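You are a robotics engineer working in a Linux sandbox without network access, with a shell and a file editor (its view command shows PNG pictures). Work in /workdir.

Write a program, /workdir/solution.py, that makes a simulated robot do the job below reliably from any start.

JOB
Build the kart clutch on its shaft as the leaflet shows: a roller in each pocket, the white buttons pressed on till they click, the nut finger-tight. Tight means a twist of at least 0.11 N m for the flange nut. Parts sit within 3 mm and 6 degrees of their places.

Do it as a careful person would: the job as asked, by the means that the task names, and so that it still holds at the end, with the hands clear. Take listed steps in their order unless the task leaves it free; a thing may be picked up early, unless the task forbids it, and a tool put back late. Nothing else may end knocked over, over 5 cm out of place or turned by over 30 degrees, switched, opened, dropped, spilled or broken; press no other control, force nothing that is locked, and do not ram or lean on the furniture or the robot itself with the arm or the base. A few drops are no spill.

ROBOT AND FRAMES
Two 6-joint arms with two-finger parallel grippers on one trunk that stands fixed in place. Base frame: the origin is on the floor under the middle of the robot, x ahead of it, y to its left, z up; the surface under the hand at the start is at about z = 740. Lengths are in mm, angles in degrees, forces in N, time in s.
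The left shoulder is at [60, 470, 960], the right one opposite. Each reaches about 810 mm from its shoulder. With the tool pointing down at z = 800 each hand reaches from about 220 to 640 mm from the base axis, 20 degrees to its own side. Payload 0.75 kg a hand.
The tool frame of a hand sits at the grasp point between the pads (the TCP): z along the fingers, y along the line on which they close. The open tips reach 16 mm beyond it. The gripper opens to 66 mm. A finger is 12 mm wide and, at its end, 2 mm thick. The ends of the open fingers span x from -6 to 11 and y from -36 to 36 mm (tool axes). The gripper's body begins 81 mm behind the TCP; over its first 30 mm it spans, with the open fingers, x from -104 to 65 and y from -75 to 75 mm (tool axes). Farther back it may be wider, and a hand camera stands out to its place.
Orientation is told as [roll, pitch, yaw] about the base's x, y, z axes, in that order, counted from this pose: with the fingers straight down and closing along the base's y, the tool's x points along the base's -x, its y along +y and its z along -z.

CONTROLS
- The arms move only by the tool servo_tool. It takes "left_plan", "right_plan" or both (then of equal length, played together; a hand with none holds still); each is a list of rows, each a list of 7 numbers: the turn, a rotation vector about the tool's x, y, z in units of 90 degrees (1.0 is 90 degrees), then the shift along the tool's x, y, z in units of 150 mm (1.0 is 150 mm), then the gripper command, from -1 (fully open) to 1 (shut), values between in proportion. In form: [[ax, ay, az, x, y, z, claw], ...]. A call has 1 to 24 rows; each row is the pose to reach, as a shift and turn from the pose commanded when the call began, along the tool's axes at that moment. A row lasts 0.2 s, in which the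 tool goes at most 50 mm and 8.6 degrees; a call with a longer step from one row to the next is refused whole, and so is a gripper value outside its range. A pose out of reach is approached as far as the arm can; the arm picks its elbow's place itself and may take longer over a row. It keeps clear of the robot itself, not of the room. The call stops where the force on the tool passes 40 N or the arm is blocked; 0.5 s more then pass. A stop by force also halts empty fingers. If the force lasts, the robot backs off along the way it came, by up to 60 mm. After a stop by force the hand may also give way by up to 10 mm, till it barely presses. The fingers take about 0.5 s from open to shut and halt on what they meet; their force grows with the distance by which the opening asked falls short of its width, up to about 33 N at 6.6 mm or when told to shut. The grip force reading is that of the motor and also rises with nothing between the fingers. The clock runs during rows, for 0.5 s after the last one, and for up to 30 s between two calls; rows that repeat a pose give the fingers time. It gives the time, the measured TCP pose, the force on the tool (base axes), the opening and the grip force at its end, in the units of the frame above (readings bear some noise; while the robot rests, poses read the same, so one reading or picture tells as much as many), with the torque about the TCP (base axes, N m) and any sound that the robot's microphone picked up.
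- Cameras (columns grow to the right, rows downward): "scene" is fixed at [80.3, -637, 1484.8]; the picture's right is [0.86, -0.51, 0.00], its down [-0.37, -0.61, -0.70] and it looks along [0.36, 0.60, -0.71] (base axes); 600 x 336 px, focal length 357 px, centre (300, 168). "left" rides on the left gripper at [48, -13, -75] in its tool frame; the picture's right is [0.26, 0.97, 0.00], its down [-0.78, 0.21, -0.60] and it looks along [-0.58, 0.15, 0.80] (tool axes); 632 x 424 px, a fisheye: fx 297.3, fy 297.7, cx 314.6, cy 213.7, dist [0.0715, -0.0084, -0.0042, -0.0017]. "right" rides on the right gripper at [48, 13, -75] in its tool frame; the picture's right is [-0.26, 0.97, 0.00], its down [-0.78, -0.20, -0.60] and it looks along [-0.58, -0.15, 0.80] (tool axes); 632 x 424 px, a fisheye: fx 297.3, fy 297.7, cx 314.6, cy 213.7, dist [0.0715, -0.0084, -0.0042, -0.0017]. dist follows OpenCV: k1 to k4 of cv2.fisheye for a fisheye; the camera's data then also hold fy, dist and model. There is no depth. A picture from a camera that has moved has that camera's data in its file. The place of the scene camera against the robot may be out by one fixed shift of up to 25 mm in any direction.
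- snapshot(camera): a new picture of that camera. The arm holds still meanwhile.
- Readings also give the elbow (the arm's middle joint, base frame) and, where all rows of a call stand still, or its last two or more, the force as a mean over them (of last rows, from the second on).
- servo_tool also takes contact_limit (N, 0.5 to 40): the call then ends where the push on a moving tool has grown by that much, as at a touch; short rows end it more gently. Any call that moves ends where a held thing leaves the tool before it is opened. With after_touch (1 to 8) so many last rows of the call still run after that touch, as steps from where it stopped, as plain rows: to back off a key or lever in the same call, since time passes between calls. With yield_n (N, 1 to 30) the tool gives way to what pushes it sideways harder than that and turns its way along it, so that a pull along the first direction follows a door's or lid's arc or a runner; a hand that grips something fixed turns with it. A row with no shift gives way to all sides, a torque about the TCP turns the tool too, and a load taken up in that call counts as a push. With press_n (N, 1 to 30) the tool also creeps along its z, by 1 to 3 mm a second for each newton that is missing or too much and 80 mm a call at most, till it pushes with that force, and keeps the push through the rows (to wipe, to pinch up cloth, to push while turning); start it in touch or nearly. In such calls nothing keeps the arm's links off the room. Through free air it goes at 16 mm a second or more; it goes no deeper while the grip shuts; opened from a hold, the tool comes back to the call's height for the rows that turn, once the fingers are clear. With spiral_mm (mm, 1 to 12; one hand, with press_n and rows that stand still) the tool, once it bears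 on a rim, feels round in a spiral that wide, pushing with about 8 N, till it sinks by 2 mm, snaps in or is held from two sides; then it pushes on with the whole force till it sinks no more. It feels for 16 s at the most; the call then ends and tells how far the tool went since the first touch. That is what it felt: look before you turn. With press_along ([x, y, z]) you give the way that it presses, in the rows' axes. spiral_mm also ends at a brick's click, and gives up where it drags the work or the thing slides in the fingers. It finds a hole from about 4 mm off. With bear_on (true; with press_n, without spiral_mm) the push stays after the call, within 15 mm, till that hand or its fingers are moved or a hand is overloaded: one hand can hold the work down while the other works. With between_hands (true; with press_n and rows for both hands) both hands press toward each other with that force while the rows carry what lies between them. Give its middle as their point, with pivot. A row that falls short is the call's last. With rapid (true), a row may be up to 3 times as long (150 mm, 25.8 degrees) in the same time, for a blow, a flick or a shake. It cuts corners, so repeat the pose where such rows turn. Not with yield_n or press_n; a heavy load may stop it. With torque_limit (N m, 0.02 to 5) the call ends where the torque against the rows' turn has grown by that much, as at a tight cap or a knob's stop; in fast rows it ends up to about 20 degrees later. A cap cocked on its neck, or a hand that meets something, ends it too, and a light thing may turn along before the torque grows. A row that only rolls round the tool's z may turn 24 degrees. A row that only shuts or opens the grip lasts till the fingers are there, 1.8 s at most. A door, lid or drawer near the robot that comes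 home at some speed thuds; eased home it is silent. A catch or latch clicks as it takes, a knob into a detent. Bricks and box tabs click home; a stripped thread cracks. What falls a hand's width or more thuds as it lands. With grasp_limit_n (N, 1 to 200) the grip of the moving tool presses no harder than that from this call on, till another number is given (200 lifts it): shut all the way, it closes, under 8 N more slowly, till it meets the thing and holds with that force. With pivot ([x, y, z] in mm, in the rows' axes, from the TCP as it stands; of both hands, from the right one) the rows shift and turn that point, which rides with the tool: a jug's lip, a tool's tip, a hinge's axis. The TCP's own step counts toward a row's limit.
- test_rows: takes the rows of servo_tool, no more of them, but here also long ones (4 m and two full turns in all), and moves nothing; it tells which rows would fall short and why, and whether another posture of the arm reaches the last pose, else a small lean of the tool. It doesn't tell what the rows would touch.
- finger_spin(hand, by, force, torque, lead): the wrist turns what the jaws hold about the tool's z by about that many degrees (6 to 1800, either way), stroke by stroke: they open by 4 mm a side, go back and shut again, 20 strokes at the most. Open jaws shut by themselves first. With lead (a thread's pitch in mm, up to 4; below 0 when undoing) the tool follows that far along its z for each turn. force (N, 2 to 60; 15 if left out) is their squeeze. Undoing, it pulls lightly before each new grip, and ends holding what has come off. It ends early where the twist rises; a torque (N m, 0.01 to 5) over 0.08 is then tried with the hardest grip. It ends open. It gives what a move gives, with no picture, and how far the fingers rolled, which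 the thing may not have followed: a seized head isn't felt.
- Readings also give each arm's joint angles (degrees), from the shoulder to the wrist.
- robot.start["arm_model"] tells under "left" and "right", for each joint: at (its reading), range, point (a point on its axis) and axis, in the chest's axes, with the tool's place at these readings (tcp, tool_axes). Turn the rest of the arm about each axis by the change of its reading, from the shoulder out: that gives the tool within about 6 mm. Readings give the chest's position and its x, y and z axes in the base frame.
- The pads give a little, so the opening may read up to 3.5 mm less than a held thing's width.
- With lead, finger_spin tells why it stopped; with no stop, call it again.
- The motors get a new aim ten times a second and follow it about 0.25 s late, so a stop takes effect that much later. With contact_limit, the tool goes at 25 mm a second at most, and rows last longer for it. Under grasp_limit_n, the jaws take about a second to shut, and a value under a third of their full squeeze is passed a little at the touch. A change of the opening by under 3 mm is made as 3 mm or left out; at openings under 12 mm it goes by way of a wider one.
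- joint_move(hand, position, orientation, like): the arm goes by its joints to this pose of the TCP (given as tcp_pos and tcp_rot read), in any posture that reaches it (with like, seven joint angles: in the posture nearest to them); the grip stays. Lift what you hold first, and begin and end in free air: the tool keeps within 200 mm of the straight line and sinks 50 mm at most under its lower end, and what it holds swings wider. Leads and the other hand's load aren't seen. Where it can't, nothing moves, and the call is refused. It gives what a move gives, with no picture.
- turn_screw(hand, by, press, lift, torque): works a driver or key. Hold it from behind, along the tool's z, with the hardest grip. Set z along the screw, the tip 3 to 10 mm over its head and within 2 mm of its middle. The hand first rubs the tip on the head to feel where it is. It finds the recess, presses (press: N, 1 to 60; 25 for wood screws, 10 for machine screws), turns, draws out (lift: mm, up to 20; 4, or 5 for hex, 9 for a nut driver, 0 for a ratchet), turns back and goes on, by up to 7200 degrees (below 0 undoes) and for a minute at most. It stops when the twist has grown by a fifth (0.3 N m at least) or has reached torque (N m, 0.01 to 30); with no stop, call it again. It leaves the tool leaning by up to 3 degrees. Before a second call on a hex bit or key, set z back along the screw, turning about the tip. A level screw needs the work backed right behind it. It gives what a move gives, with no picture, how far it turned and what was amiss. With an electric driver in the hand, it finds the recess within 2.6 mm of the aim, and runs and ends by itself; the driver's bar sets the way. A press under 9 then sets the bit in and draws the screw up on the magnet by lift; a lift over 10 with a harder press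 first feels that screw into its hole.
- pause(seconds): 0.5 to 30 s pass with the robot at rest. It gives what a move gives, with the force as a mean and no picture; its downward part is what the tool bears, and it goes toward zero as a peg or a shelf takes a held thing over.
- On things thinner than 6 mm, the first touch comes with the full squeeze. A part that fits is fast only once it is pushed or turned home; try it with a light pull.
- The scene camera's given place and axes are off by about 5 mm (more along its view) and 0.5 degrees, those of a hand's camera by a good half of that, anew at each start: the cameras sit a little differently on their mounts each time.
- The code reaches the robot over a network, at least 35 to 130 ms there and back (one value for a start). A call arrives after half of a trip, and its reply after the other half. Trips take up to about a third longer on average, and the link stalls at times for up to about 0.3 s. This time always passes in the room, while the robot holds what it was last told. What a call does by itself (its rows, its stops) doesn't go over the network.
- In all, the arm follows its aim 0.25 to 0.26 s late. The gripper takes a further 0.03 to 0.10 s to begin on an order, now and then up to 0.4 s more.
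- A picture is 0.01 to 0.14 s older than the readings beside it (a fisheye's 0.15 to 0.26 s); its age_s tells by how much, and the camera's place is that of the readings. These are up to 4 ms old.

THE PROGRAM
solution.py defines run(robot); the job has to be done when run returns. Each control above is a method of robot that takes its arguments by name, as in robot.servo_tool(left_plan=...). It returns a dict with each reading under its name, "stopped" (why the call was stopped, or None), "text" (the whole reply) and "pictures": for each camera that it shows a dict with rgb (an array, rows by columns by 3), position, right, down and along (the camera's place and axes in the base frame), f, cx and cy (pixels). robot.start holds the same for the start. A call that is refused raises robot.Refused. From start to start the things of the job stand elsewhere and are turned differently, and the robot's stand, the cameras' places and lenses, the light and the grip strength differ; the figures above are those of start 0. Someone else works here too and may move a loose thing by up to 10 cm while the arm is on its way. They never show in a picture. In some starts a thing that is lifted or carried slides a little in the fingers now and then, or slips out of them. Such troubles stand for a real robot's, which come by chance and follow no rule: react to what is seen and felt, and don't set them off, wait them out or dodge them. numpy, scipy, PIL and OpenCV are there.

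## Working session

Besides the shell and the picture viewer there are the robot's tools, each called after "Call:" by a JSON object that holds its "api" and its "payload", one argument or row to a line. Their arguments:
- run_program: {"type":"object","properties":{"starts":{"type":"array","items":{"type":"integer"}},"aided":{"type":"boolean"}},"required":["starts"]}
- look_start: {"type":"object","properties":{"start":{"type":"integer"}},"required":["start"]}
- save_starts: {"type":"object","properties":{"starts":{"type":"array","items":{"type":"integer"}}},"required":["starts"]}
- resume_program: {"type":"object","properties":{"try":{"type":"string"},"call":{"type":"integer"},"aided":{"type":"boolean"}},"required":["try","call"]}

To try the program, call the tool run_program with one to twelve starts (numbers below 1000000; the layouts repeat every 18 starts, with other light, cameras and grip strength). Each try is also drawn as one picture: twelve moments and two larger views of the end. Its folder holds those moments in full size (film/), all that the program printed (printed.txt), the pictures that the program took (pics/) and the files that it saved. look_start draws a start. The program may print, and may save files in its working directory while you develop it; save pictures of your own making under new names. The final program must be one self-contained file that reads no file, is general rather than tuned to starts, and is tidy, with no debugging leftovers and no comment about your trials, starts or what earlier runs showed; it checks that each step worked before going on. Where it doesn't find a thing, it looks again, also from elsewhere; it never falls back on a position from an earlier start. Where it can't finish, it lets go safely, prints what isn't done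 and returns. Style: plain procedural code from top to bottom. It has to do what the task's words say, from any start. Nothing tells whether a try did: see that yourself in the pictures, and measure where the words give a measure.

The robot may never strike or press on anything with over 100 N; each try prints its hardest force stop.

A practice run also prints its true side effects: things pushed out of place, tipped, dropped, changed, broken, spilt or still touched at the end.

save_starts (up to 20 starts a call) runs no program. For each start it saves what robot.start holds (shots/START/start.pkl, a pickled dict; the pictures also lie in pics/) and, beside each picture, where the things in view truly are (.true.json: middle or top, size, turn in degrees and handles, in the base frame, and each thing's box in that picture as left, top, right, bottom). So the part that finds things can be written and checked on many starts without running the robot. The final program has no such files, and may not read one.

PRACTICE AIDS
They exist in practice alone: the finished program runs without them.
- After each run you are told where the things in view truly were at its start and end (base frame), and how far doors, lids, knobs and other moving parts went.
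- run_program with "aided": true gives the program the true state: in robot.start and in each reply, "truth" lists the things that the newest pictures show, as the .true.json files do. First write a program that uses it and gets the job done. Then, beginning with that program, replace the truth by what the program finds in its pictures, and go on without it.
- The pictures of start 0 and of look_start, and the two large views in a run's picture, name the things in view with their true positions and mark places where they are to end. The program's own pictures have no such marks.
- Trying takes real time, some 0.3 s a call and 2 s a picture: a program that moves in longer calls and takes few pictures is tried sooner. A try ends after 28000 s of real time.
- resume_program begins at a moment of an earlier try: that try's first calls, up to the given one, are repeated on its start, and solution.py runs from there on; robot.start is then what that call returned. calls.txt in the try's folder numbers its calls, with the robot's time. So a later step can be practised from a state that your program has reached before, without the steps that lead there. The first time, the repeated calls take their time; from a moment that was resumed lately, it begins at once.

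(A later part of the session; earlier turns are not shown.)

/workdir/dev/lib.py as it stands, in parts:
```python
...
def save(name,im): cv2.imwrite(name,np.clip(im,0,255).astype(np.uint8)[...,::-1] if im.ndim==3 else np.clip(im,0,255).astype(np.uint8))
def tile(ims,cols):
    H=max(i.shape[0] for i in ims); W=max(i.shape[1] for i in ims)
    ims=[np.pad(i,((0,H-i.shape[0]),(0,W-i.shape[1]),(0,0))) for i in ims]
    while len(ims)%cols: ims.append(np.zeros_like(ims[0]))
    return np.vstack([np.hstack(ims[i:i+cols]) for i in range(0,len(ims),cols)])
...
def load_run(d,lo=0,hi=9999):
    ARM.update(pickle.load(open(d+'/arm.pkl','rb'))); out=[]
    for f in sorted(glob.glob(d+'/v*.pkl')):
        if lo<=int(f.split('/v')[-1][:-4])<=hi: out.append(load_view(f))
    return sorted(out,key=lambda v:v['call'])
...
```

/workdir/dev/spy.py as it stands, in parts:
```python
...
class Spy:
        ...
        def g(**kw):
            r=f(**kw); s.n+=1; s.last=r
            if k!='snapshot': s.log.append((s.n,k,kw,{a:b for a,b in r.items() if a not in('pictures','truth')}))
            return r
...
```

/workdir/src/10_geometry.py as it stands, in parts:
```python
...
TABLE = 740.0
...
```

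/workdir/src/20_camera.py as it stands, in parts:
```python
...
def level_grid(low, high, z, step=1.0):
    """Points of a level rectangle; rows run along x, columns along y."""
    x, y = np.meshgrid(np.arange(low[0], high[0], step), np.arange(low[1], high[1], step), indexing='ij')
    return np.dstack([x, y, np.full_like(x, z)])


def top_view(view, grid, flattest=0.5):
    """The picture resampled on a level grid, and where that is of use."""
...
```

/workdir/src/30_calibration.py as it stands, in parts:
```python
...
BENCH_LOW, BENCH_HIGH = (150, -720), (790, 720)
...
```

Call:
{"api": "run_program", "payload": {
  "starts": [2,3,22,5,6,7,8,9,10,11,12,13],
  "aided": true
}}

```text
start 2: the program ran to its end; ended at 121 s after 61 calls; force stops 0; side effects: none; picture: runs/013_start2/film.png
truly, at the start (base frame, mm): shaft spacer middle [556.0, -149.0, 745.0], turned 25.0 degrees; fixed sheave middle [426.0, 90.0, 769.0], turned 82.0 degrees; idler bushing middle [490.0, -14.0, 747.0], turned 47.0 degrees; sliding sheave middle [435.0, 268.0, 756.0], turned 165.0 degrees; roller weight middle [405.0, -250.0, 757.0], turned 7.0 degrees; roller weight middle [410.0, -292.0, 757.0], turned 7.0 degrees; roller weight middle [415.0, -334.0, 757.0], turned 7.0 degrees; roller weight middle [455.0, -244.0, 757.0], turned 7.0 degrees; roller weight middle [460.0, -286.0, 757.0], turned 7.0 degrees; roller weight middle [464.0, -328.0, 757.0], turned 7.0 degrees; ramp plate middle [299.0, -425.0, 748.0], turned -169.0 degrees; thick washer middle [587.0, -89.0, 742.0], turned 28.0 degrees; slide button middle [539.0, -229.0, 746.0], turned 59.0 degrees; slide button middle [521.0, -89.0, 746.0], turned -18.0 degrees; slide button middle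 [360.0, -73.0, 746.0], turned 83.0 degrees; flange nut middle [269.0, -214.0, 747.0], turned -142.0 degrees
truly, at the end (base frame, mm): shaft spacer middle [556.0, -149.0, 745.0], turned 25.0 degrees; fixed sheave middle [426.0, 90.0, 769.0], turned 82.0 degrees; idler bushing middle [490.0, -14.0, 747.0], turned 47.0 degrees; sliding sheave middle [435.0, 268.0, 756.0], turned 165.0 degrees; roller weight middle [405.0, -250.0, 757.0], turned 7.0 degrees; roller weight middle [410.0, -292.0, 757.0], turned 7.0 degrees; roller weight middle [415.0, -334.0, 757.0], turned 7.0 degrees; roller weight middle [455.0, -244.0, 757.0], turned 7.0 degrees; roller weight middle [460.0, -286.0, 757.0], turned 7.0 degrees; roller weight middle [464.0, -328.0, 757.0], turned 7.0 degrees; ramp plate middle [299.0, -425.0, 748.0], turned -169.0 degrees; thick washer middle [587.0, -89.0, 742.0], turned 28.0 degrees; slide button middle [539.0, -229.0, 746.0], turned 59.0 degrees; slide button middle [521.0, -89.0, 746.0], turned -18.0 degrees; slide button middle [360.0, -73.0, 746.0], turned 83.0 degrees; flange nut middle [269.0, -214.0, 747.0], turned -142.0 degrees
calibration: 3535 marks, misfit 0.31 mm
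True 141.46672654151917 61

start 3: the program ran to its end; ended at 122 s after 60 calls; force stops 0; side effects: none; picture: runs/013_start3/film.png
truly, at the start (base frame, mm): shaft spacer middle [365.0, 81.0, 745.0], turned 37.0 degrees; fixed sheave middle [506.0, 87.0, 769.0], turned 11.0 degrees; idler bushing middle [278.0, 166.0, 747.0], turned 137.0 degrees; sliding sheave middle [644.0, 225.0, 756.0], turned 97.0 degrees; roller weight middle [372.0, -226.0, 757.0], turned -4.0 degrees; roller weight middle [369.0, -268.0, 757.0], turned -4.0 degrees; roller weight middle [365.0, -310.0, 757.0], turned -4.0 degrees; roller weight middle [422.0, -230.0, 757.0], turned -4.0 degrees; roller weight middle [418.0, -272.0, 757.0], turned -4.0 degrees; roller weight middle [415.0, -314.0, 757.0], turned -4.0 degrees; ramp plate middle [498.0, -446.0, 748.0], turned -84.0 degrees; thick washer middle [340.0, -143.0, 742.0], turned 9.0 degrees; slide button middle [626.0, -76.0, 746.0], turned -150.0 degrees; slide button middle [362.0, -374.0, 746.0], turned 146.0 degrees; slide button middle [406.0, -477.0, 746.0], turned 28.0 degrees; flange nut middle [475.0, -9.0, 747.0], turned 72.0 degrees
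truly, at the end (base frame, mm): shaft spacer middle [365.0, 81.0, 745.0], turned 37.0 degrees; fixed sheave middle [506.0, 87.0, 769.0], turned 11.0 degrees; idler bushing middle [278.0, 166.0, 747.0], turned 137.0 degrees; sliding sheave middle [644.0, 225.0, 756.0], turned 97.0 degrees; roller weight middle [372.0, -226.0, 757.0], turned -4.0 degrees; roller weight middle [369.0, -268.0, 757.0], turned -4.0 degrees; roller weight middle [365.0, -310.0, 757.0], turned -4.0 degrees; roller weight middle [422.0, -230.0, 757.0], turned -4.0 degrees; roller weight middle [418.0, -272.0, 757.0], turned -4.0 degrees; roller weight middle [415.0, -314.0, 757.0], turned -4.0 degrees; ramp plate middle [498.0, -446.0, 748.0], turned -84.0 degrees; thick washer middle [340.0, -143.0, 742.0], turned 9.0 degrees; slide button middle [626.0, -76.0, 746.0], turned -150.0 degrees; slide button middle [362.0, -374.0, 746.0], turned 146.0 degrees; slide button middle [406.0, -477.0, 746.0], turned 28.0 degrees; flange nut middle [475.0, -9.0, 747.0], turned 72.0 degrees
calibration: 3361 marks, misfit 0.28 mm
True 140.97280263900757 60

start 22: the program ran to its end; ended at 122 s after 60 calls; force stops 0; side effects: none; picture: runs/013_start22/film.png
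truly, at the start (base frame, mm): shaft spacer middle [439.0, 174.0, 745.0], turned 156.0 degrees; fixed sheave middle [253.0, -49.0, 769.0], turned 3.0 degrees; idler bushing middle [460.0, 104.0, 747.0], turned 147.0 degrees; sliding sheave middle [487.0, 340.0, 756.0], turned -64.0 degrees; roller weight middle [444.0, -197.0, 757.0], turned -27.0 degrees; roller weight middle [424.0, -234.0, 757.0], turned -27.0 degrees; roller weight middle [405.0, -272.0, 757.0], turned -27.0 degrees; roller weight middle [488.0, -220.0, 757.0], turned -27.0 degrees; roller weight middle [469.0, -257.0, 757.0], turned -27.0 degrees; roller weight middle [450.0, -295.0, 757.0], turned -27.0 degrees; ramp plate middle [453.0, -532.0, 748.0], turned -35.0 degrees; thick washer middle [255.0, -284.0, 742.0], turned -98.0 degrees; slide button middle [296.0, -156.0, 746.0], turned -17.0 degrees; slide button middle [383.0, -429.0, 746.0], turned 174.0 degrees; slide button middle [581.0, -296.0, 746.0], turned -174.0 degrees; flange nut middle [605.0, -65.0, 747.0], turned 165.0 degrees
truly, at the end (base frame, mm): shaft spacer middle [439.0, 174.0, 745.0], turned 156.0 degrees; fixed sheave middle [253.0, -49.0, 769.0], turned 3.0 degrees; idler bushing middle [460.0, 104.0, 747.0], turned 147.0 degrees; sliding sheave middle [487.0, 340.0, 756.0], turned -64.0 degrees; roller weight middle [444.0, -197.0, 757.0], turned -27.0 degrees; roller weight middle [424.0, -234.0, 757.0], turned -27.0 degrees; roller weight middle [405.0, -272.0, 757.0], turned -27.0 degrees; roller weight middle [488.0, -220.0, 757.0], turned -27.0 degrees; roller weight middle [469.0, -257.0, 757.0], turned -27.0 degrees; roller weight middle [450.0, -295.0, 757.0], turned -27.0 degrees; ramp plate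 middle [453.0, -532.0, 748.0], turned -35.0 degrees; thick washer middle [255.0, -284.0, 742.0], turned -98.0 degrees; slide button middle [296.0, -156.0, 746.0], turned -17.0 degrees; slide button middle [383.0, -429.0, 746.0], turned 174.0 degrees; slide button middle [581.0, -296.0, 746.0], turned -174.0 degrees; flange nut middle [605.0, -65.0, 747.0], turned 165.0 degrees
calibration: 4304 marks, misfit 0.29 mm
True 135.00104331970215 60

start 5: the program ran to its end; ended at 123 s after 60 calls; force stops 0; side effects: none; picture: runs/013_start5/film.png
truly, at the start (base frame, mm): shaft spacer middle [449.0, -14.0, 745.0], turned -79.0 degrees; fixed sheave middle [312.0, 64.0, 769.0], turned 73.0 degrees; idler bushing middle [557.0, -46.0, 747.0], turned 119.0 degrees; sliding sheave middle [462.0, 234.0, 756.0], turned -86.0 degrees; roller weight middle [469.0, -338.0, 757.0], turned 24.0 degrees; roller weight middle [486.0, -376.0, 757.0], turned 24.0 degrees; roller weight middle [503.0, -414.0, 757.0], turned 24.0 degrees; roller weight middle [515.0, -317.0, 757.0], turned 24.0 degrees; roller weight middle [532.0, -356.0, 757.0], turned 24.0 degrees; roller weight middle [549.0, -394.0, 757.0], turned 24.0 degrees; ramp plate middle [426.0, -579.0, 748.0], turned 147.0 degrees; thick washer middle [308.0, -238.0, 742.0], turned -34.0 degrees; slide button middle [394.0, -342.0, 746.0], turned -58.0 degrees; slide button middle [544.0, -569.0, 746.0], turned -101.0 degrees; slide button middle [612.0, -294.0, 746.0], turned 42.0 degrees; flange nut middle [574.0, -168.0, 747.0], turned -154.0 degrees
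truly, at the end (base frame, mm): shaft spacer middle [449.0, -14.0, 745.0], turned -79.0 degrees; fixed sheave middle [312.0, 64.0, 769.0], turned 73.0 degrees; idler bushing middle [557.0, -46.0, 747.0], turned 119.0 degrees; sliding sheave middle [462.0, 234.0, 756.0], turned -86.0 degrees; roller weight middle [469.0, -338.0, 757.0], turned 24.0 degrees; roller weight middle [486.0, -376.0, 757.0], turned 24.0 degrees; roller weight middle [503.0, -414.0, 757.0], turned 24.0 degrees; roller weight middle [515.0, -317.0, 757.0], turned 24.0 degrees; roller weight middle [532.0, -356.0, 757.0], turned 24.0 degrees; roller weight middle [549.0, -394.0, 757.0], turned 24.0 degrees; ramp plate middle [426.0, -579.0, 748.0], turned 147.0 degrees; thick washer middle [308.0, -238.0, 742.0], turned -34.0 degrees; slide button middle [394.0, -342.0, 746.0], turned -58.0 degrees; slide button middle [544.0, -569.0, 746.0], turned -101.0 degrees; slide button middle [612.0, -294.0, 746.0], turned 42.0 degrees; flange nut middle [574.0, -168.0, 747.0], turned -154.0 degrees
calibration: 3956 marks, misfit 0.27 mm
True 140.08229851722717 60

start 6: the program ran to its end; ended at 127 s after 60 calls; force stops 0; side effects: none; picture: runs/013_start6/film.png
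truly, at the start (base frame, mm): shaft spacer middle [314.0, 99.0, 745.0], turned -13.0 degrees; fixed sheave middle [414.0, 236.0, 769.0], turned 19.0 degrees; idler bushing middle [520.0, 153.0, 747.0], turned 169.0 degrees; sliding sheave middle [533.0, 405.0, 756.0], turned -153.0 degrees; roller weight middle [325.0, -126.0, 757.0], turned 31.0 degrees; roller weight middle [347.0, -161.0, 757.0], turned 31.0 degrees; roller weight middle [369.0, -197.0, 757.0], turned 31.0 degrees; roller weight middle [368.0, -100.0, 757.0], turned 31.0 degrees; roller weight middle [390.0, -135.0, 757.0], turned 31.0 degrees; roller weight middle [412.0, -171.0, 757.0], turned 31.0 degrees; ramp plate middle [423.0, -388.0, 748.0], turned -80.0 degrees; thick washer middle [500.0, -128.0, 742.0], turned 134.0 degrees; slide button middle [389.0, -271.0, 746.0], turned -23.0 degrees; slide button middle [307.0, 3.0, 746.0], turned -129.0 degrees; slide button middle [451.0, -285.0, 746.0], turned -114.0 degrees; flange nut middle [478.0, -71.0, 747.0], turned -157.0 degrees
truly, at the end (base frame, mm): shaft spacer middle [314.0, 99.0, 745.0], turned -13.0 degrees; fixed sheave middle [414.0, 236.0, 769.0], turned 19.0 degrees; idler bushing middle [520.0, 153.0, 747.0], turned 169.0 degrees; sliding sheave middle [533.0, 405.0, 756.0], turned -153.0 degrees; roller weight middle [325.0, -126.0, 757.0], turned 31.0 degrees; roller weight middle [347.0, -161.0, 757.0], turned 31.0 degrees; roller weight middle [369.0, -197.0, 757.0], turned 31.0 degrees; roller weight middle [368.0, -100.0, 757.0], turned 31.0 degrees; roller weight middle [390.0, -135.0, 757.0], turned 31.0 degrees; roller weight middle [412.0, -171.0, 757.0], turned 31.0 degrees; ramp plate middle [423.0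, -388.0, 748.0], turned -80.0 degrees; thick washer middle [500.0, -128.0, 742.0], turned 134.0 degrees; slide button middle [389.0, -271.0, 746.0], turned -23.0 degrees; slide button middle [307.0, 3.0, 746.0], turned -129.0 degrees; slide button middle [451.0, -285.0, 746.0], turned -114.0 degrees; flange nut middle [478.0, -71.0, 747.0], turned -157.0 degrees
calibration: 3870 marks, misfit 0.26 mm
True 144.51177668571472 60

start 7: the program ran to its end; ended at 122 s after 60 calls; force stops 0; side effects: none; picture: runs/013_start7/film.png
truly, at the start (base frame, mm): shaft spacer middle [379.0, 76.0, 745.0], turned -172.0 degrees; fixed sheave middle [369.0, 206.0, 769.0], turned 88.0 degrees; idler bushing middle [581.0, -18.0, 747.0], turned 144.0 degrees; sliding sheave middle [573.0, 359.0, 756.0], turned 68.0 degrees; roller weight middle [484.0, -205.0, 757.0], turned -11.0 degrees; roller weight middle [476.0, -246.0, 757.0], turned -11.0 degrees; roller weight middle [468.0, -287.0, 757.0], turned -11.0 degrees; roller weight middle [533.0, -214.0, 757.0], turned -11.0 degrees; roller weight middle [525.0, -255.0, 757.0], turned -11.0 degrees; roller weight middle [517.0, -297.0, 757.0], turned -11.0 degrees; ramp plate middle [474.0, -425.0, 748.0], turned -13.0 degrees; thick washer middle [250.0, -370.0, 742.0], turned 39.0 degrees; slide button middle [369.0, -111.0, 746.0], turned 160.0 degrees; slide button middle [187.0, -178.0, 746.0], turned 101.0 degrees; slide button middle [395.0, -311.0, 746.0], turned -97.0 degrees; flange nut middle [303.0, -15.0, 747.0], turned -103.0 degrees
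truly, at the end (base frame, mm): shaft spacer middle [379.0, 76.0, 745.0], turned -172.0 degrees; fixed sheave middle [369.0, 206.0, 769.0], turned 88.0 degrees; idler bushing middle [581.0, -18.0, 747.0], turned 144.0 degrees; sliding sheave middle [573.0, 359.0, 756.0], turned 68.0 degrees; roller weight middle [484.0, -205.0, 757.0], turned -11.0 degrees; roller weight middle [476.0, -246.0, 757.0], turned -11.0 degrees; roller weight middle [468.0, -287.0, 757.0], turned -11.0 degrees; roller weight middle [533.0, -214.0, 757.0], turned -11.0 degrees; roller weight middle [525.0, -255.0, 757.0], turned -11.0 degrees; roller weight middle [517.0, -297.0, 757.0], turned -11.0 degrees; ramp plate middle [474.0, -425.0, 748.0], turned -13.0 degrees; thick washer middle [250.0, -370.0, 742.0], turned 39.0 degrees; slide button middle [369.0, -111.0, 746.0], turned 160.0 degrees; slide button middle [187.0, -178.0, 746.0], turned 101.0 degrees; slide button middle [395.0, -311.0, 746.0], turned -97.0 degrees; flange nut middle [303.0, -15.0, 747.0], turned -103.0 degrees
calibration: 3375 marks, misfit 0.32 mm
True 150.71283841133118 60

start 8: the program ran to its end; ended at 122 s after 60 calls; force stops 0; side effects: none; picture: runs/013_start8/film.png
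truly, at the start (base frame, mm): shaft spacer middle [562.0, 82.0, 745.0], turned -149.0 degrees; fixed sheave middle [694.0, 325.0, 769.0], turned -28.0 degrees; idler bushing middle [624.0, -152.0, 747.0], turned -122.0 degrees; sliding sheave middle [279.0, 292.0, 756.0], turned -178.0 degrees; roller weight middle [484.0, -179.0, 757.0], turned -3.0 degrees; roller weight middle [482.0, -221.0, 757.0], turned -3.0 degrees; roller weight middle [480.0, -263.0, 757.0], turned -3.0 degrees; roller weight middle [534.0, -182.0, 757.0], turned -3.0 degrees; roller weight middle [532.0, -224.0, 757.0], turned -3.0 degrees; roller weight middle [530.0, -266.0, 757.0], turned -3.0 degrees; ramp plate middle [563.0, -433.0, 748.0], turned -155.0 degrees; thick washer middle [360.0, -334.0, 742.0], turned 41.0 degrees; slide button middle [388.0, -220.0, 746.0], turned -128.0 degrees; slide button middle [408.0, -287.0, 746.0], turned 155.0 degrees; slide button middle [689.0, -253.0, 746.0], turned 68.0 degrees; flange nut middle [395.0, -82.0, 747.0], turned -104.0 degrees
truly, at the end (base frame, mm): shaft spacer middle [562.0, 82.0, 745.0], turned -149.0 degrees; fixed sheave middle [694.0, 325.0, 769.0], turned -28.0 degrees; idler bushing middle [624.0, -152.0, 747.0], turned -122.0 degrees; sliding sheave middle [279.0, 292.0, 756.0], turned -178.0 degrees; roller weight middle [484.0, -179.0, 757.0], turned -3.0 degrees; roller weight middle [482.0, -221.0, 757.0], turned -3.0 degrees; roller weight middle [480.0, -263.0, 757.0], turned -3.0 degrees; roller weight middle [534.0, -182.0, 757.0], turned -3.0 degrees; roller weight middle [532.0, -224.0, 757.0], turned -3.0 degrees; roller weight middle [530.0, -266.0, 757.0], turned -3.0 degrees; ramp plate middle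 [563.0, -433.0, 748.0], turned -155.0 degrees; thick washer middle [360.0, -334.0, 742.0], turned 41.0 degrees; slide button middle [388.0, -220.0, 746.0], turned -128.0 degrees; slide button middle [408.0, -287.0, 746.0], turned 155.0 degrees; flange nut middle [395.0, -82.0, 747.0], turned -104.0 degrees; roller rest middle [507.0, -223.0, 746.0], turned -93.0 degrees
calibration: 3105 marks, misfit 0.25 mm
True 134.52830457687378 60

start 9: the program ran to its end; ended at 125 s after 61 calls; force stops 0; side effects: none; picture: runs/013_start9/film.png
truly, at the start (base frame, mm): shaft spacer middle [358.0, -119.0, 745.0], turned 158.0 degrees; fixed sheave middle [559.0, 152.0, 769.0], turned -106.0 degrees; idler bushing middle [623.0, -194.0, 747.0], turned 179.0 degrees; sliding sheave middle [362.0, 349.0, 756.0], turned 77.0 degrees; roller weight middle [470.0, -246.0, 757.0], turned -12.0 degrees; roller weight middle [461.0, -287.0, 757.0], turned -12.0 degrees; roller weight middle [452.0, -328.0, 757.0], turned -12.0 degrees; roller weight middle [519.0, -256.0, 757.0], turned -12.0 degrees; roller weight middle [510.0, -297.0, 757.0], turned -12.0 degrees; roller weight middle [501.0, -338.0, 757.0], turned -12.0 degrees; ramp plate middle [639.0, -382.0, 748.0], turned 129.0 degrees; thick washer middle [464.0, 53.0, 742.0], turned -8.0 degrees; slide button middle [614.0, -113.0, 746.0], turned -62.0 degrees; slide button middle [601.0, -64.0, 746.0], turned -29.0 degrees; slide button middle [325.0, -445.0, 746.0], turned 161.0 degrees; flange nut middle [463.0, -522.0, 747.0], turned -27.0 degrees
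truly, at the end (base frame, mm): shaft spacer middle [358.0, -119.0, 745.0], turned 158.0 degrees; fixed sheave middle [559.0, 152.0, 769.0], turned -106.0 degrees; idler bushing middle [623.0, -194.0, 747.0], turned 179.0 degrees; sliding sheave middle [362.0, 349.0, 756.0], turned 77.0 degrees; roller weight middle [470.0, -246.0, 757.0], turned -12.0 degrees; roller weight middle [461.0, -287.0, 757.0], turned -12.0 degrees; roller weight middle [452.0, -328.0, 757.0], turned -12.0 degrees; roller weight middle [519.0, -256.0, 757.0], turned -12.0 degrees; roller weight middle [510.0, -297.0, 757.0], turned -12.0 degrees; roller weight middle [501.0, -338.0, 757.0], turned -12.0 degrees; ramp plate middle [639.0, -382.0, 748.0], turned 129.0 degrees; thick washer middle [464.0, 53.0, 742.0], turned -8.0 degrees; slide button middle [614.0, -113.0, 746.0], turned -62.0 degrees; slide button middle [601.0, -64.0, 746.0], turned -29.0 degrees; slide button middle [325.0, -445.0, 746.0], turned 161.0 degrees; flange nut middle [463.0, -522.0, 747.0], turned -27.0 degrees
calibration: 2762 marks, misfit 0.25 mm
True 142.91320872306824 61

start 10: the program ran to its end; ended at 124 s after 60 calls; force stops 0; side effects: none; picture: runs/013_start10/film.png
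truly, at the start (base frame, mm): shaft spacer middle [268.0, -4.0, 745.0], turned 57.0 degrees; fixed sheave middle [492.0, 80.0, 769.0], turned 87.0 degrees; idler bushing middle [356.0, 221.0, 747.0], turned 153.0 degrees; sliding sheave middle [518.0, 286.0, 756.0], turned 107.0 degrees; roller weight middle [407.0, -218.0, 757.0], turned -34.0 degrees; roller weight middle [383.0, -253.0, 757.0], turned -34.0 degrees; roller weight middle [360.0, -287.0, 757.0], turned -34.0 degrees; roller weight middle [448.0, -246.0, 757.0], turned -34.0 degrees; roller weight middle [425.0, -281.0, 757.0], turned -34.0 degrees; roller weight middle [401.0, -315.0, 757.0], turned -34.0 degrees; ramp plate middle [509.0, -486.0, 748.0], turned -76.0 degrees; thick washer middle [606.0, -129.0, 742.0], turned 80.0 degrees; slide button middle [370.0, -88.0, 746.0], turned 164.0 degrees; slide button middle [567.0, -361.0, 746.0], turned 128.0 degrees; flange nut middle [594.0, -19.0, 747.0], turned 144.0 degrees; roller rest middle [405.0, -267.0, 746.0], turned -124.0 degrees
truly, at the end (base frame, mm): shaft spacer middle [268.0, -4.0, 745.0], turned 57.0 degrees; fixed sheave middle [492.0, 80.0, 769.0], turned 87.0 degrees; idler bushing middle [356.0, 221.0, 747.0], turned 153.0 degrees; sliding sheave middle [518.0, 286.0, 756.0], turned 107.0 degrees; roller weight middle [407.0, -218.0, 757.0], turned -34.0 degrees; roller weight middle [383.0, -253.0, 757.0], turned -34.0 degrees; roller weight middle [360.0, -287.0, 757.0], turned -34.0 degrees; roller weight middle [448.0, -246.0, 757.0], turned -34.0 degrees; roller weight middle [425.0, -281.0, 757.0], turned -34.0 degrees; roller weight middle [401.0, -315.0, 757.0], turned -34.0 degrees; ramp plate middle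 [509.0, -486.0, 748.0], turned -76.0 degrees; thick washer middle [606.0, -129.0, 742.0], turned 80.0 degrees; slide button middle [370.0, -88.0, 746.0], turned 164.0 degrees; slide button middle [611.0, -495.0, 746.0], turned 111.0 degrees; slide button middle [567.0, -361.0, 746.0], turned 128.0 degrees; flange nut middle [594.0, -19.0, 747.0], turned 144.0 degrees
calibration: 3439 marks, misfit 0.39 mm
True 147.89143681526184 60

start 11: the program ran to its end; ended at 121 s after 60 calls; force stops 0; side effects: none; picture: runs/013_start11/film.png
truly, at the start (base frame, mm): shaft spacer middle [355.0, -49.0, 745.0], turned 38.0 degrees; fixed sheave middle [521.0, 141.0, 769.0], turned -2.0 degrees; idler bushing middle [629.0, 226.0, 747.0], turned 103.0 degrees; sliding sheave middle [603.0, 336.0, 756.0], turned -26.0 degrees; roller weight middle [602.0, -214.0, 757.0], turned -30.0 degrees; roller weight middle [581.0, -250.0, 757.0], turned -30.0 degrees; roller weight middle [560.0, -286.0, 757.0], turned -30.0 degrees; roller weight middle [645.0, -239.0, 757.0], turned -30.0 degrees; roller weight middle [624.0, -275.0, 757.0], turned -30.0 degrees; roller weight middle [603.0, -312.0, 757.0], turned -30.0 degrees; ramp plate middle [613.0, -464.0, 748.0], turned 17.0 degrees; thick washer middle [483.0, -334.0, 742.0], turned -84.0 degrees; slide button middle [330.0, -235.0, 746.0], turned -130.0 degrees; slide button middle [363.0, -126.0, 746.0], turned -142.0 degrees; slide button middle [621.0, -40.0, 746.0], turned 63.0 degrees; flange nut middle [423.0, 34.0, 747.0], turned 68.0 degrees
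truly, at the end (base frame, mm): shaft spacer middle [355.0, -49.0, 745.0], turned 38.0 degrees; fixed sheave middle [521.0, 141.0, 769.0], turned -2.0 degrees; idler bushing middle [629.0, 226.0, 747.0], turned 103.0 degrees; sliding sheave middle [603.0, 336.0, 756.0], turned -26.0 degrees; roller weight middle [602.0, -214.0, 757.0], turned -30.0 degrees; roller weight middle [581.0, -250.0, 757.0], turned -30.0 degrees; roller weight middle [645.0, -239.0, 757.0], turned -30.0 degrees; roller weight middle [624.0, -275.0, 757.0], turned -30.0 degrees; ramp plate middle [613.0, -464.0, 748.0], turned 17.0 degrees; thick washer middle [483.0, -334.0, 742.0], turned -84.0 degrees; slide button middle [330.0, -235.0, 746.0], turned -130.0 degrees; slide button middle [363.0, -126.0, 746.0], turned -142.0 degrees; flange nut middle [423.0, 34.0, 747.0], turned 68.0 degrees
calibration: 3168 marks, misfit 0.35 mm
True 133.52486371994019 60

start 12: the program ran to its end; ended at 124 s after 60 calls; force stops 0; side effects: none; picture: runs/013_start12/film.png
truly, at the start (base frame, mm): shaft spacer middle [276.0, -2.0, 745.0], turned -177.0 degrees; fixed sheave middle [573.0, 338.0, 769.0], turned -117.0 degrees; idler bushing middle [522.0, 205.0, 747.0], turned 26.0 degrees; sliding sheave middle [380.0, 208.0, 756.0], turned -52.0 degrees; roller weight middle [473.0, -68.0, 757.0], turned -29.0 degrees; roller weight middle [453.0, -105.0, 757.0], turned -29.0 degrees; roller weight middle [433.0, -141.0, 757.0], turned -29.0 degrees; roller weight middle [517.0, -92.0, 757.0], turned -29.0 degrees; roller weight middle [497.0, -129.0, 757.0], turned -29.0 degrees; roller weight middle [477.0, -165.0, 757.0], turned -29.0 degrees; ramp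 plate middle [648.0, -257.0, 748.0], turned 121.0 degrees; thick washer middle [497.0, -238.0, 742.0], turned -13.0 degrees; slide button middle [353.0, 85.0, 746.0], turned -98.0 degrees; slide button middle [603.0, 7.0, 746.0], turned 55.0 degrees; slide button middle [302.0, -75.0, 746.0], turned 81.0 degrees; flange nut middle [585.0, 165.0, 747.0], turned 128.0 degrees
truly, at the end (base frame, mm): shaft spacer middle [276.0, -2.0, 745.0], turned -177.0 degrees; fixed sheave middle [573.0, 338.0, 769.0], turned -117.0 degrees; idler bushing middle [522.0, 205.0, 747.0], turned 26.0 degrees; sliding sheave middle [380.0, 208.0, 756.0], turned -52.0 degrees; roller weight middle [473.0, -68.0, 757.0], turned -29.0 degrees; roller weight middle [453.0, -105.0, 757.0], turned -29.0 degrees; roller weight middle [433.0, -141.0, 757.0], turned -29.0 degrees; roller weight middle [517.0, -92.0, 757.0], turned -29.0 degrees; roller weight middle [497.0, -129.0, 757.0], turned -29.0 degrees; roller weight middle [477.0, -165.0, 757.0], turned -29.0 degrees; ramp plate middle [648.0, -257.0, 748.0], turned 121.0 degrees; thick washer middle [497.0, -238.0, 742.0], turned -13.0 degrees; slide button middle [353.0, 85.0, 746.0], turned -98.0 degrees; slide button middle [603.0, 7.0, 746.0], turned 55.0 degrees; slide button middle [302.0, -75.0, 746.0], turned 81.0 degrees; flange nut middle [585.0, 165.0, 747.0], turned 128.0 degrees
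calibration: 3531 marks, misfit 0.22 mm
True 133.0156900882721 60

start 13: the program ran to its end; ended at 122 s after 60 calls; force stops 0; side effects: none; picture: runs/013_start13/film.png
truly, at the start (base frame, mm): shaft spacer middle [383.0, -50.0, 745.0], turned -70.0 degrees; fixed sheave middle [539.0, 327.0, 769.0], turned 23.0 degrees; idler bushing middle [366.0, 340.0, 747.0], turned -53.0 degrees; sliding sheave middle [412.0, 491.0, 756.0], turned 177.0 degrees; roller weight middle [474.0, -16.0, 757.0], turned -12.0 degrees; roller weight middle [465.0, -57.0, 757.0], turned -12.0 degrees; roller weight middle [456.0, -98.0, 757.0], turned -12.0 degrees; roller weight middle [522.0, -27.0, 757.0], turned -12.0 degrees; roller weight middle [513.0, -68.0, 757.0], turned -12.0 degrees; roller weight middle [504.0, -109.0, 757.0], turned -12.0 degrees; ramp plate middle [316.0, -269.0, 748.0], turned 56.0 degrees; thick washer middle [566.0, -183.0, 742.0], turned 30.0 degrees; slide button middle [413.0, -221.0, 746.0], turned -15.0 degrees; slide button middle [495.0, -172.0, 746.0], turned -52.0 degrees; slide button middle [594.0, 201.0, 746.0], turned -11.0 degrees; flange nut middle [566.0, 89.0, 747.0], turned 130.0 degrees
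truly, at the end (base frame, mm): shaft spacer middle [383.0, -50.0, 745.0], turned -70.0 degrees; fixed sheave middle [539.0, 327.0, 769.0], turned 23.0 degrees; idler bushing middle [366.0, 340.0, 747.0], turned -53.0 degrees; sliding sheave middle [412.0, 491.0, 756.0], turned 177.0 degrees; roller weight middle [474.0, -16.0, 757.0], turned -12.0 degrees; roller weight middle [465.0, -57.0, 757.0], turned -12.0 degrees; roller weight middle [456.0, -98.0, 757.0], turned -12.0 degrees; roller weight middle [522.0, -27.0, 757.0], turned -12.0 degrees; roller weight middle [513.0, -68.0, 757.0], turned -12.0 degrees; roller weight middle [504.0, -109.0, 757.0], turned -12.0 degrees; ramp plate middle [316.0, -269.0, 748.0], turned 56.0 degrees; thick washer middle [566.0, -183.0, 742.0], turned 30.0 degrees; slide button middle [413.0, -221.0, 746.0], turned -15.0 degrees; slide button middle [495.0, -172.0, 746.0], turned -52.0 degrees; slide button middle [594.0, 201.0, 746.0], turned -11.0 degrees; flange nut middle [566.0, 89.0, 747.0], turned 130.0 degrees
calibration: 3483 marks, misfit 0.26 mm
True 131.53296160697937 60
```

```bash
cd /workdir
cat >> dev/lib.py <<'E'
SURV=['runs/011_start0','runs/011_start1']+['runs/013_start%d'%s for s in (2,3,22,5,6,7,8,9,10,11,12,13)]
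def truths(V):
    T={}
    for v in V:
        for t in v['truth'] or []: T[t['name'],tuple(t['centre'])]=t
    return list(T.values())
E
cat > src/60_find.py <<'E'
# ---------------------------------------------------------------- finding the parts

def tint_of(colours, wood):
    """Colours as lightness, redness and yellowness against the wood's colour."""
    logs = np.log(colours + 10) - np.log(wood + 10)
    return logs @ np.array([[1, 1, 1], [3, -3, 0], [1.5, 1.5, -3]], np.float32).T / 3


def bench_map(views, grid):
    """Median tint of a level grid in several pictures; NaN where none shows it."""
    layers = np.full((len(views),) + grid.shape, np.nan, np.float32)
    for layer, view in zip(layers, views):
        top, seen = top_view(view, grid)
        layer[seen] = tint_of(top[seen], wood_colour(view))
    layers.sort(axis=0)
    count = np.isfinite(layers[..., :1]).sum(0, keepdims=True)
    return sum(np.take_along_axis(layers, middle, 0)[0] for middle in ((count - 1) // 2, count // 2)) / 2


def wood_colour(view):
    if 'wood' not in view:
        top, seen = top_view(view, level_grid((200, -600), (680, 560), TABLE, 6.0))
        colours = top[seen]
        view['wood'] = np.median(colours, axis=0)
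    return view['wood']
E
cat > /tmp/t.py <<'E'
exec(open('/workdir/dev/lib.py').read())
R={}; ims=[]; O=[]
for d in SURV:
    V=load_run(d)[:16]; g=level_grid(BENCH_LOW,BENCH_HIGH,748,1.5); t=time.time(); M=bench_map(V,g); T=truths(V)
    pickle.dump((M,T),open(d+'/map.pkl','wb')); row=[]
    for t in T:
        c=t['centre']; r=np.hypot(g[...,0]-c[0],g[...,1]-c[1]); n=t['name']
        lo,hi={'shaft spacer':(10,14),'fixed sheave':(25,45),'idler bushing':(13,16),'sliding sheave':(20,45),'ramp plate':(20,32),'thick washer':(8,13),'flange nut':(0,10)}.get(n,(0,4))
        R.setdefault(n,[]).append(np.nanmedian(M[(r>=lo)&(r<hi)],0))
        if n in ('shaft spacer','idler bushing','thick washer','flange nut'):
            i,j=np.unravel_index(r.argmin(),r.shape); row.append((n,M[i-20:i+20,j-20:j+20]))
    O.append(np.vstack([x[1] for x in sorted(row,key=lambda x:x[0])]))
    ims.append(cv2.resize(np.nan_to_num(M)[::-1,::-1],None,fx=0.5,fy=0.5,interpolation=cv2.INTER_AREA))
for n,x in R.items(): x=np.array(x); print(n,len(x),x.min(0),np.median(x,0),x.max(0))
def vis(M):
    A=np.linalg.inv(np.array([[1, 1, 1], [3, -3, 0], [1.5, 1.5, -3]]).T/3); return 140*np.exp(np.nan_to_num(M)@A)
save('/tmp/a.png',vis(tile(ims,4))); save('/tmp/b.png',cv2.resize(vis(np.hstack(O)),None,fx=3,fy=3))
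E
python3 /tmp/t.py 2>&1 | tail -20
```

```text
numpy/lib/_nanfunctions_impl.py:1214: RuntimeWarning: Mean of empty slice
  return np.nanmean(a, axis, out=out, keepdims=keepdims)
shaft spacer 14 [-1.03 -0.15 -0.4 ] [-0.69 -0.1  -0.29] [-0.44 -0.03 -0.08]
fixed sheave 14 [-0.39 -0.03  0.2 ] [-0.22 -0.02  0.29] [ 0.   -0.    0.32]
idler bushing 14 [-0.99  0.22  0.23] [-0.63  0.28  0.29] [-0.24  0.43  0.61]
sliding sheave 14 [-0.33 -0.19 -0.43] [-0.11 -0.18 -0.41] [ 0.21 -0.17 -0.39]
roller weight 84 [-1.03 -0.75 -0.21] [-0.68 -0.3   0.03] [ 0.03 -0.03  0.39]
ramp plate 14 [-0.27 -0.47 -0.95] [-0.18 -0.43 -0.9 ] [ 0.03 -0.35 -0.77]
thick washer 14 [-0.06 -0.19 -0.42] [ 0.09 -0.14 -0.34] [ 0.37 -0.08 -0.2 ]
slide button 42 [-0.08 -0.19 -0.39] [ 0.35 -0.14 -0.32] [ 0.48 -0.   -0.02]
flange nut 14 [-0.73 -0.01  0.1 ] [-0.52  0.04  0.39] [-0.03  0.07  0.44]
roller rest 10 [-0.02 -0.02 -0.05] [ 0.06 -0.01 -0.02] [0.16 0.01 0.03]
leaflet 4 [nan nan nan] [nan nan nan] [nan nan nan]
```

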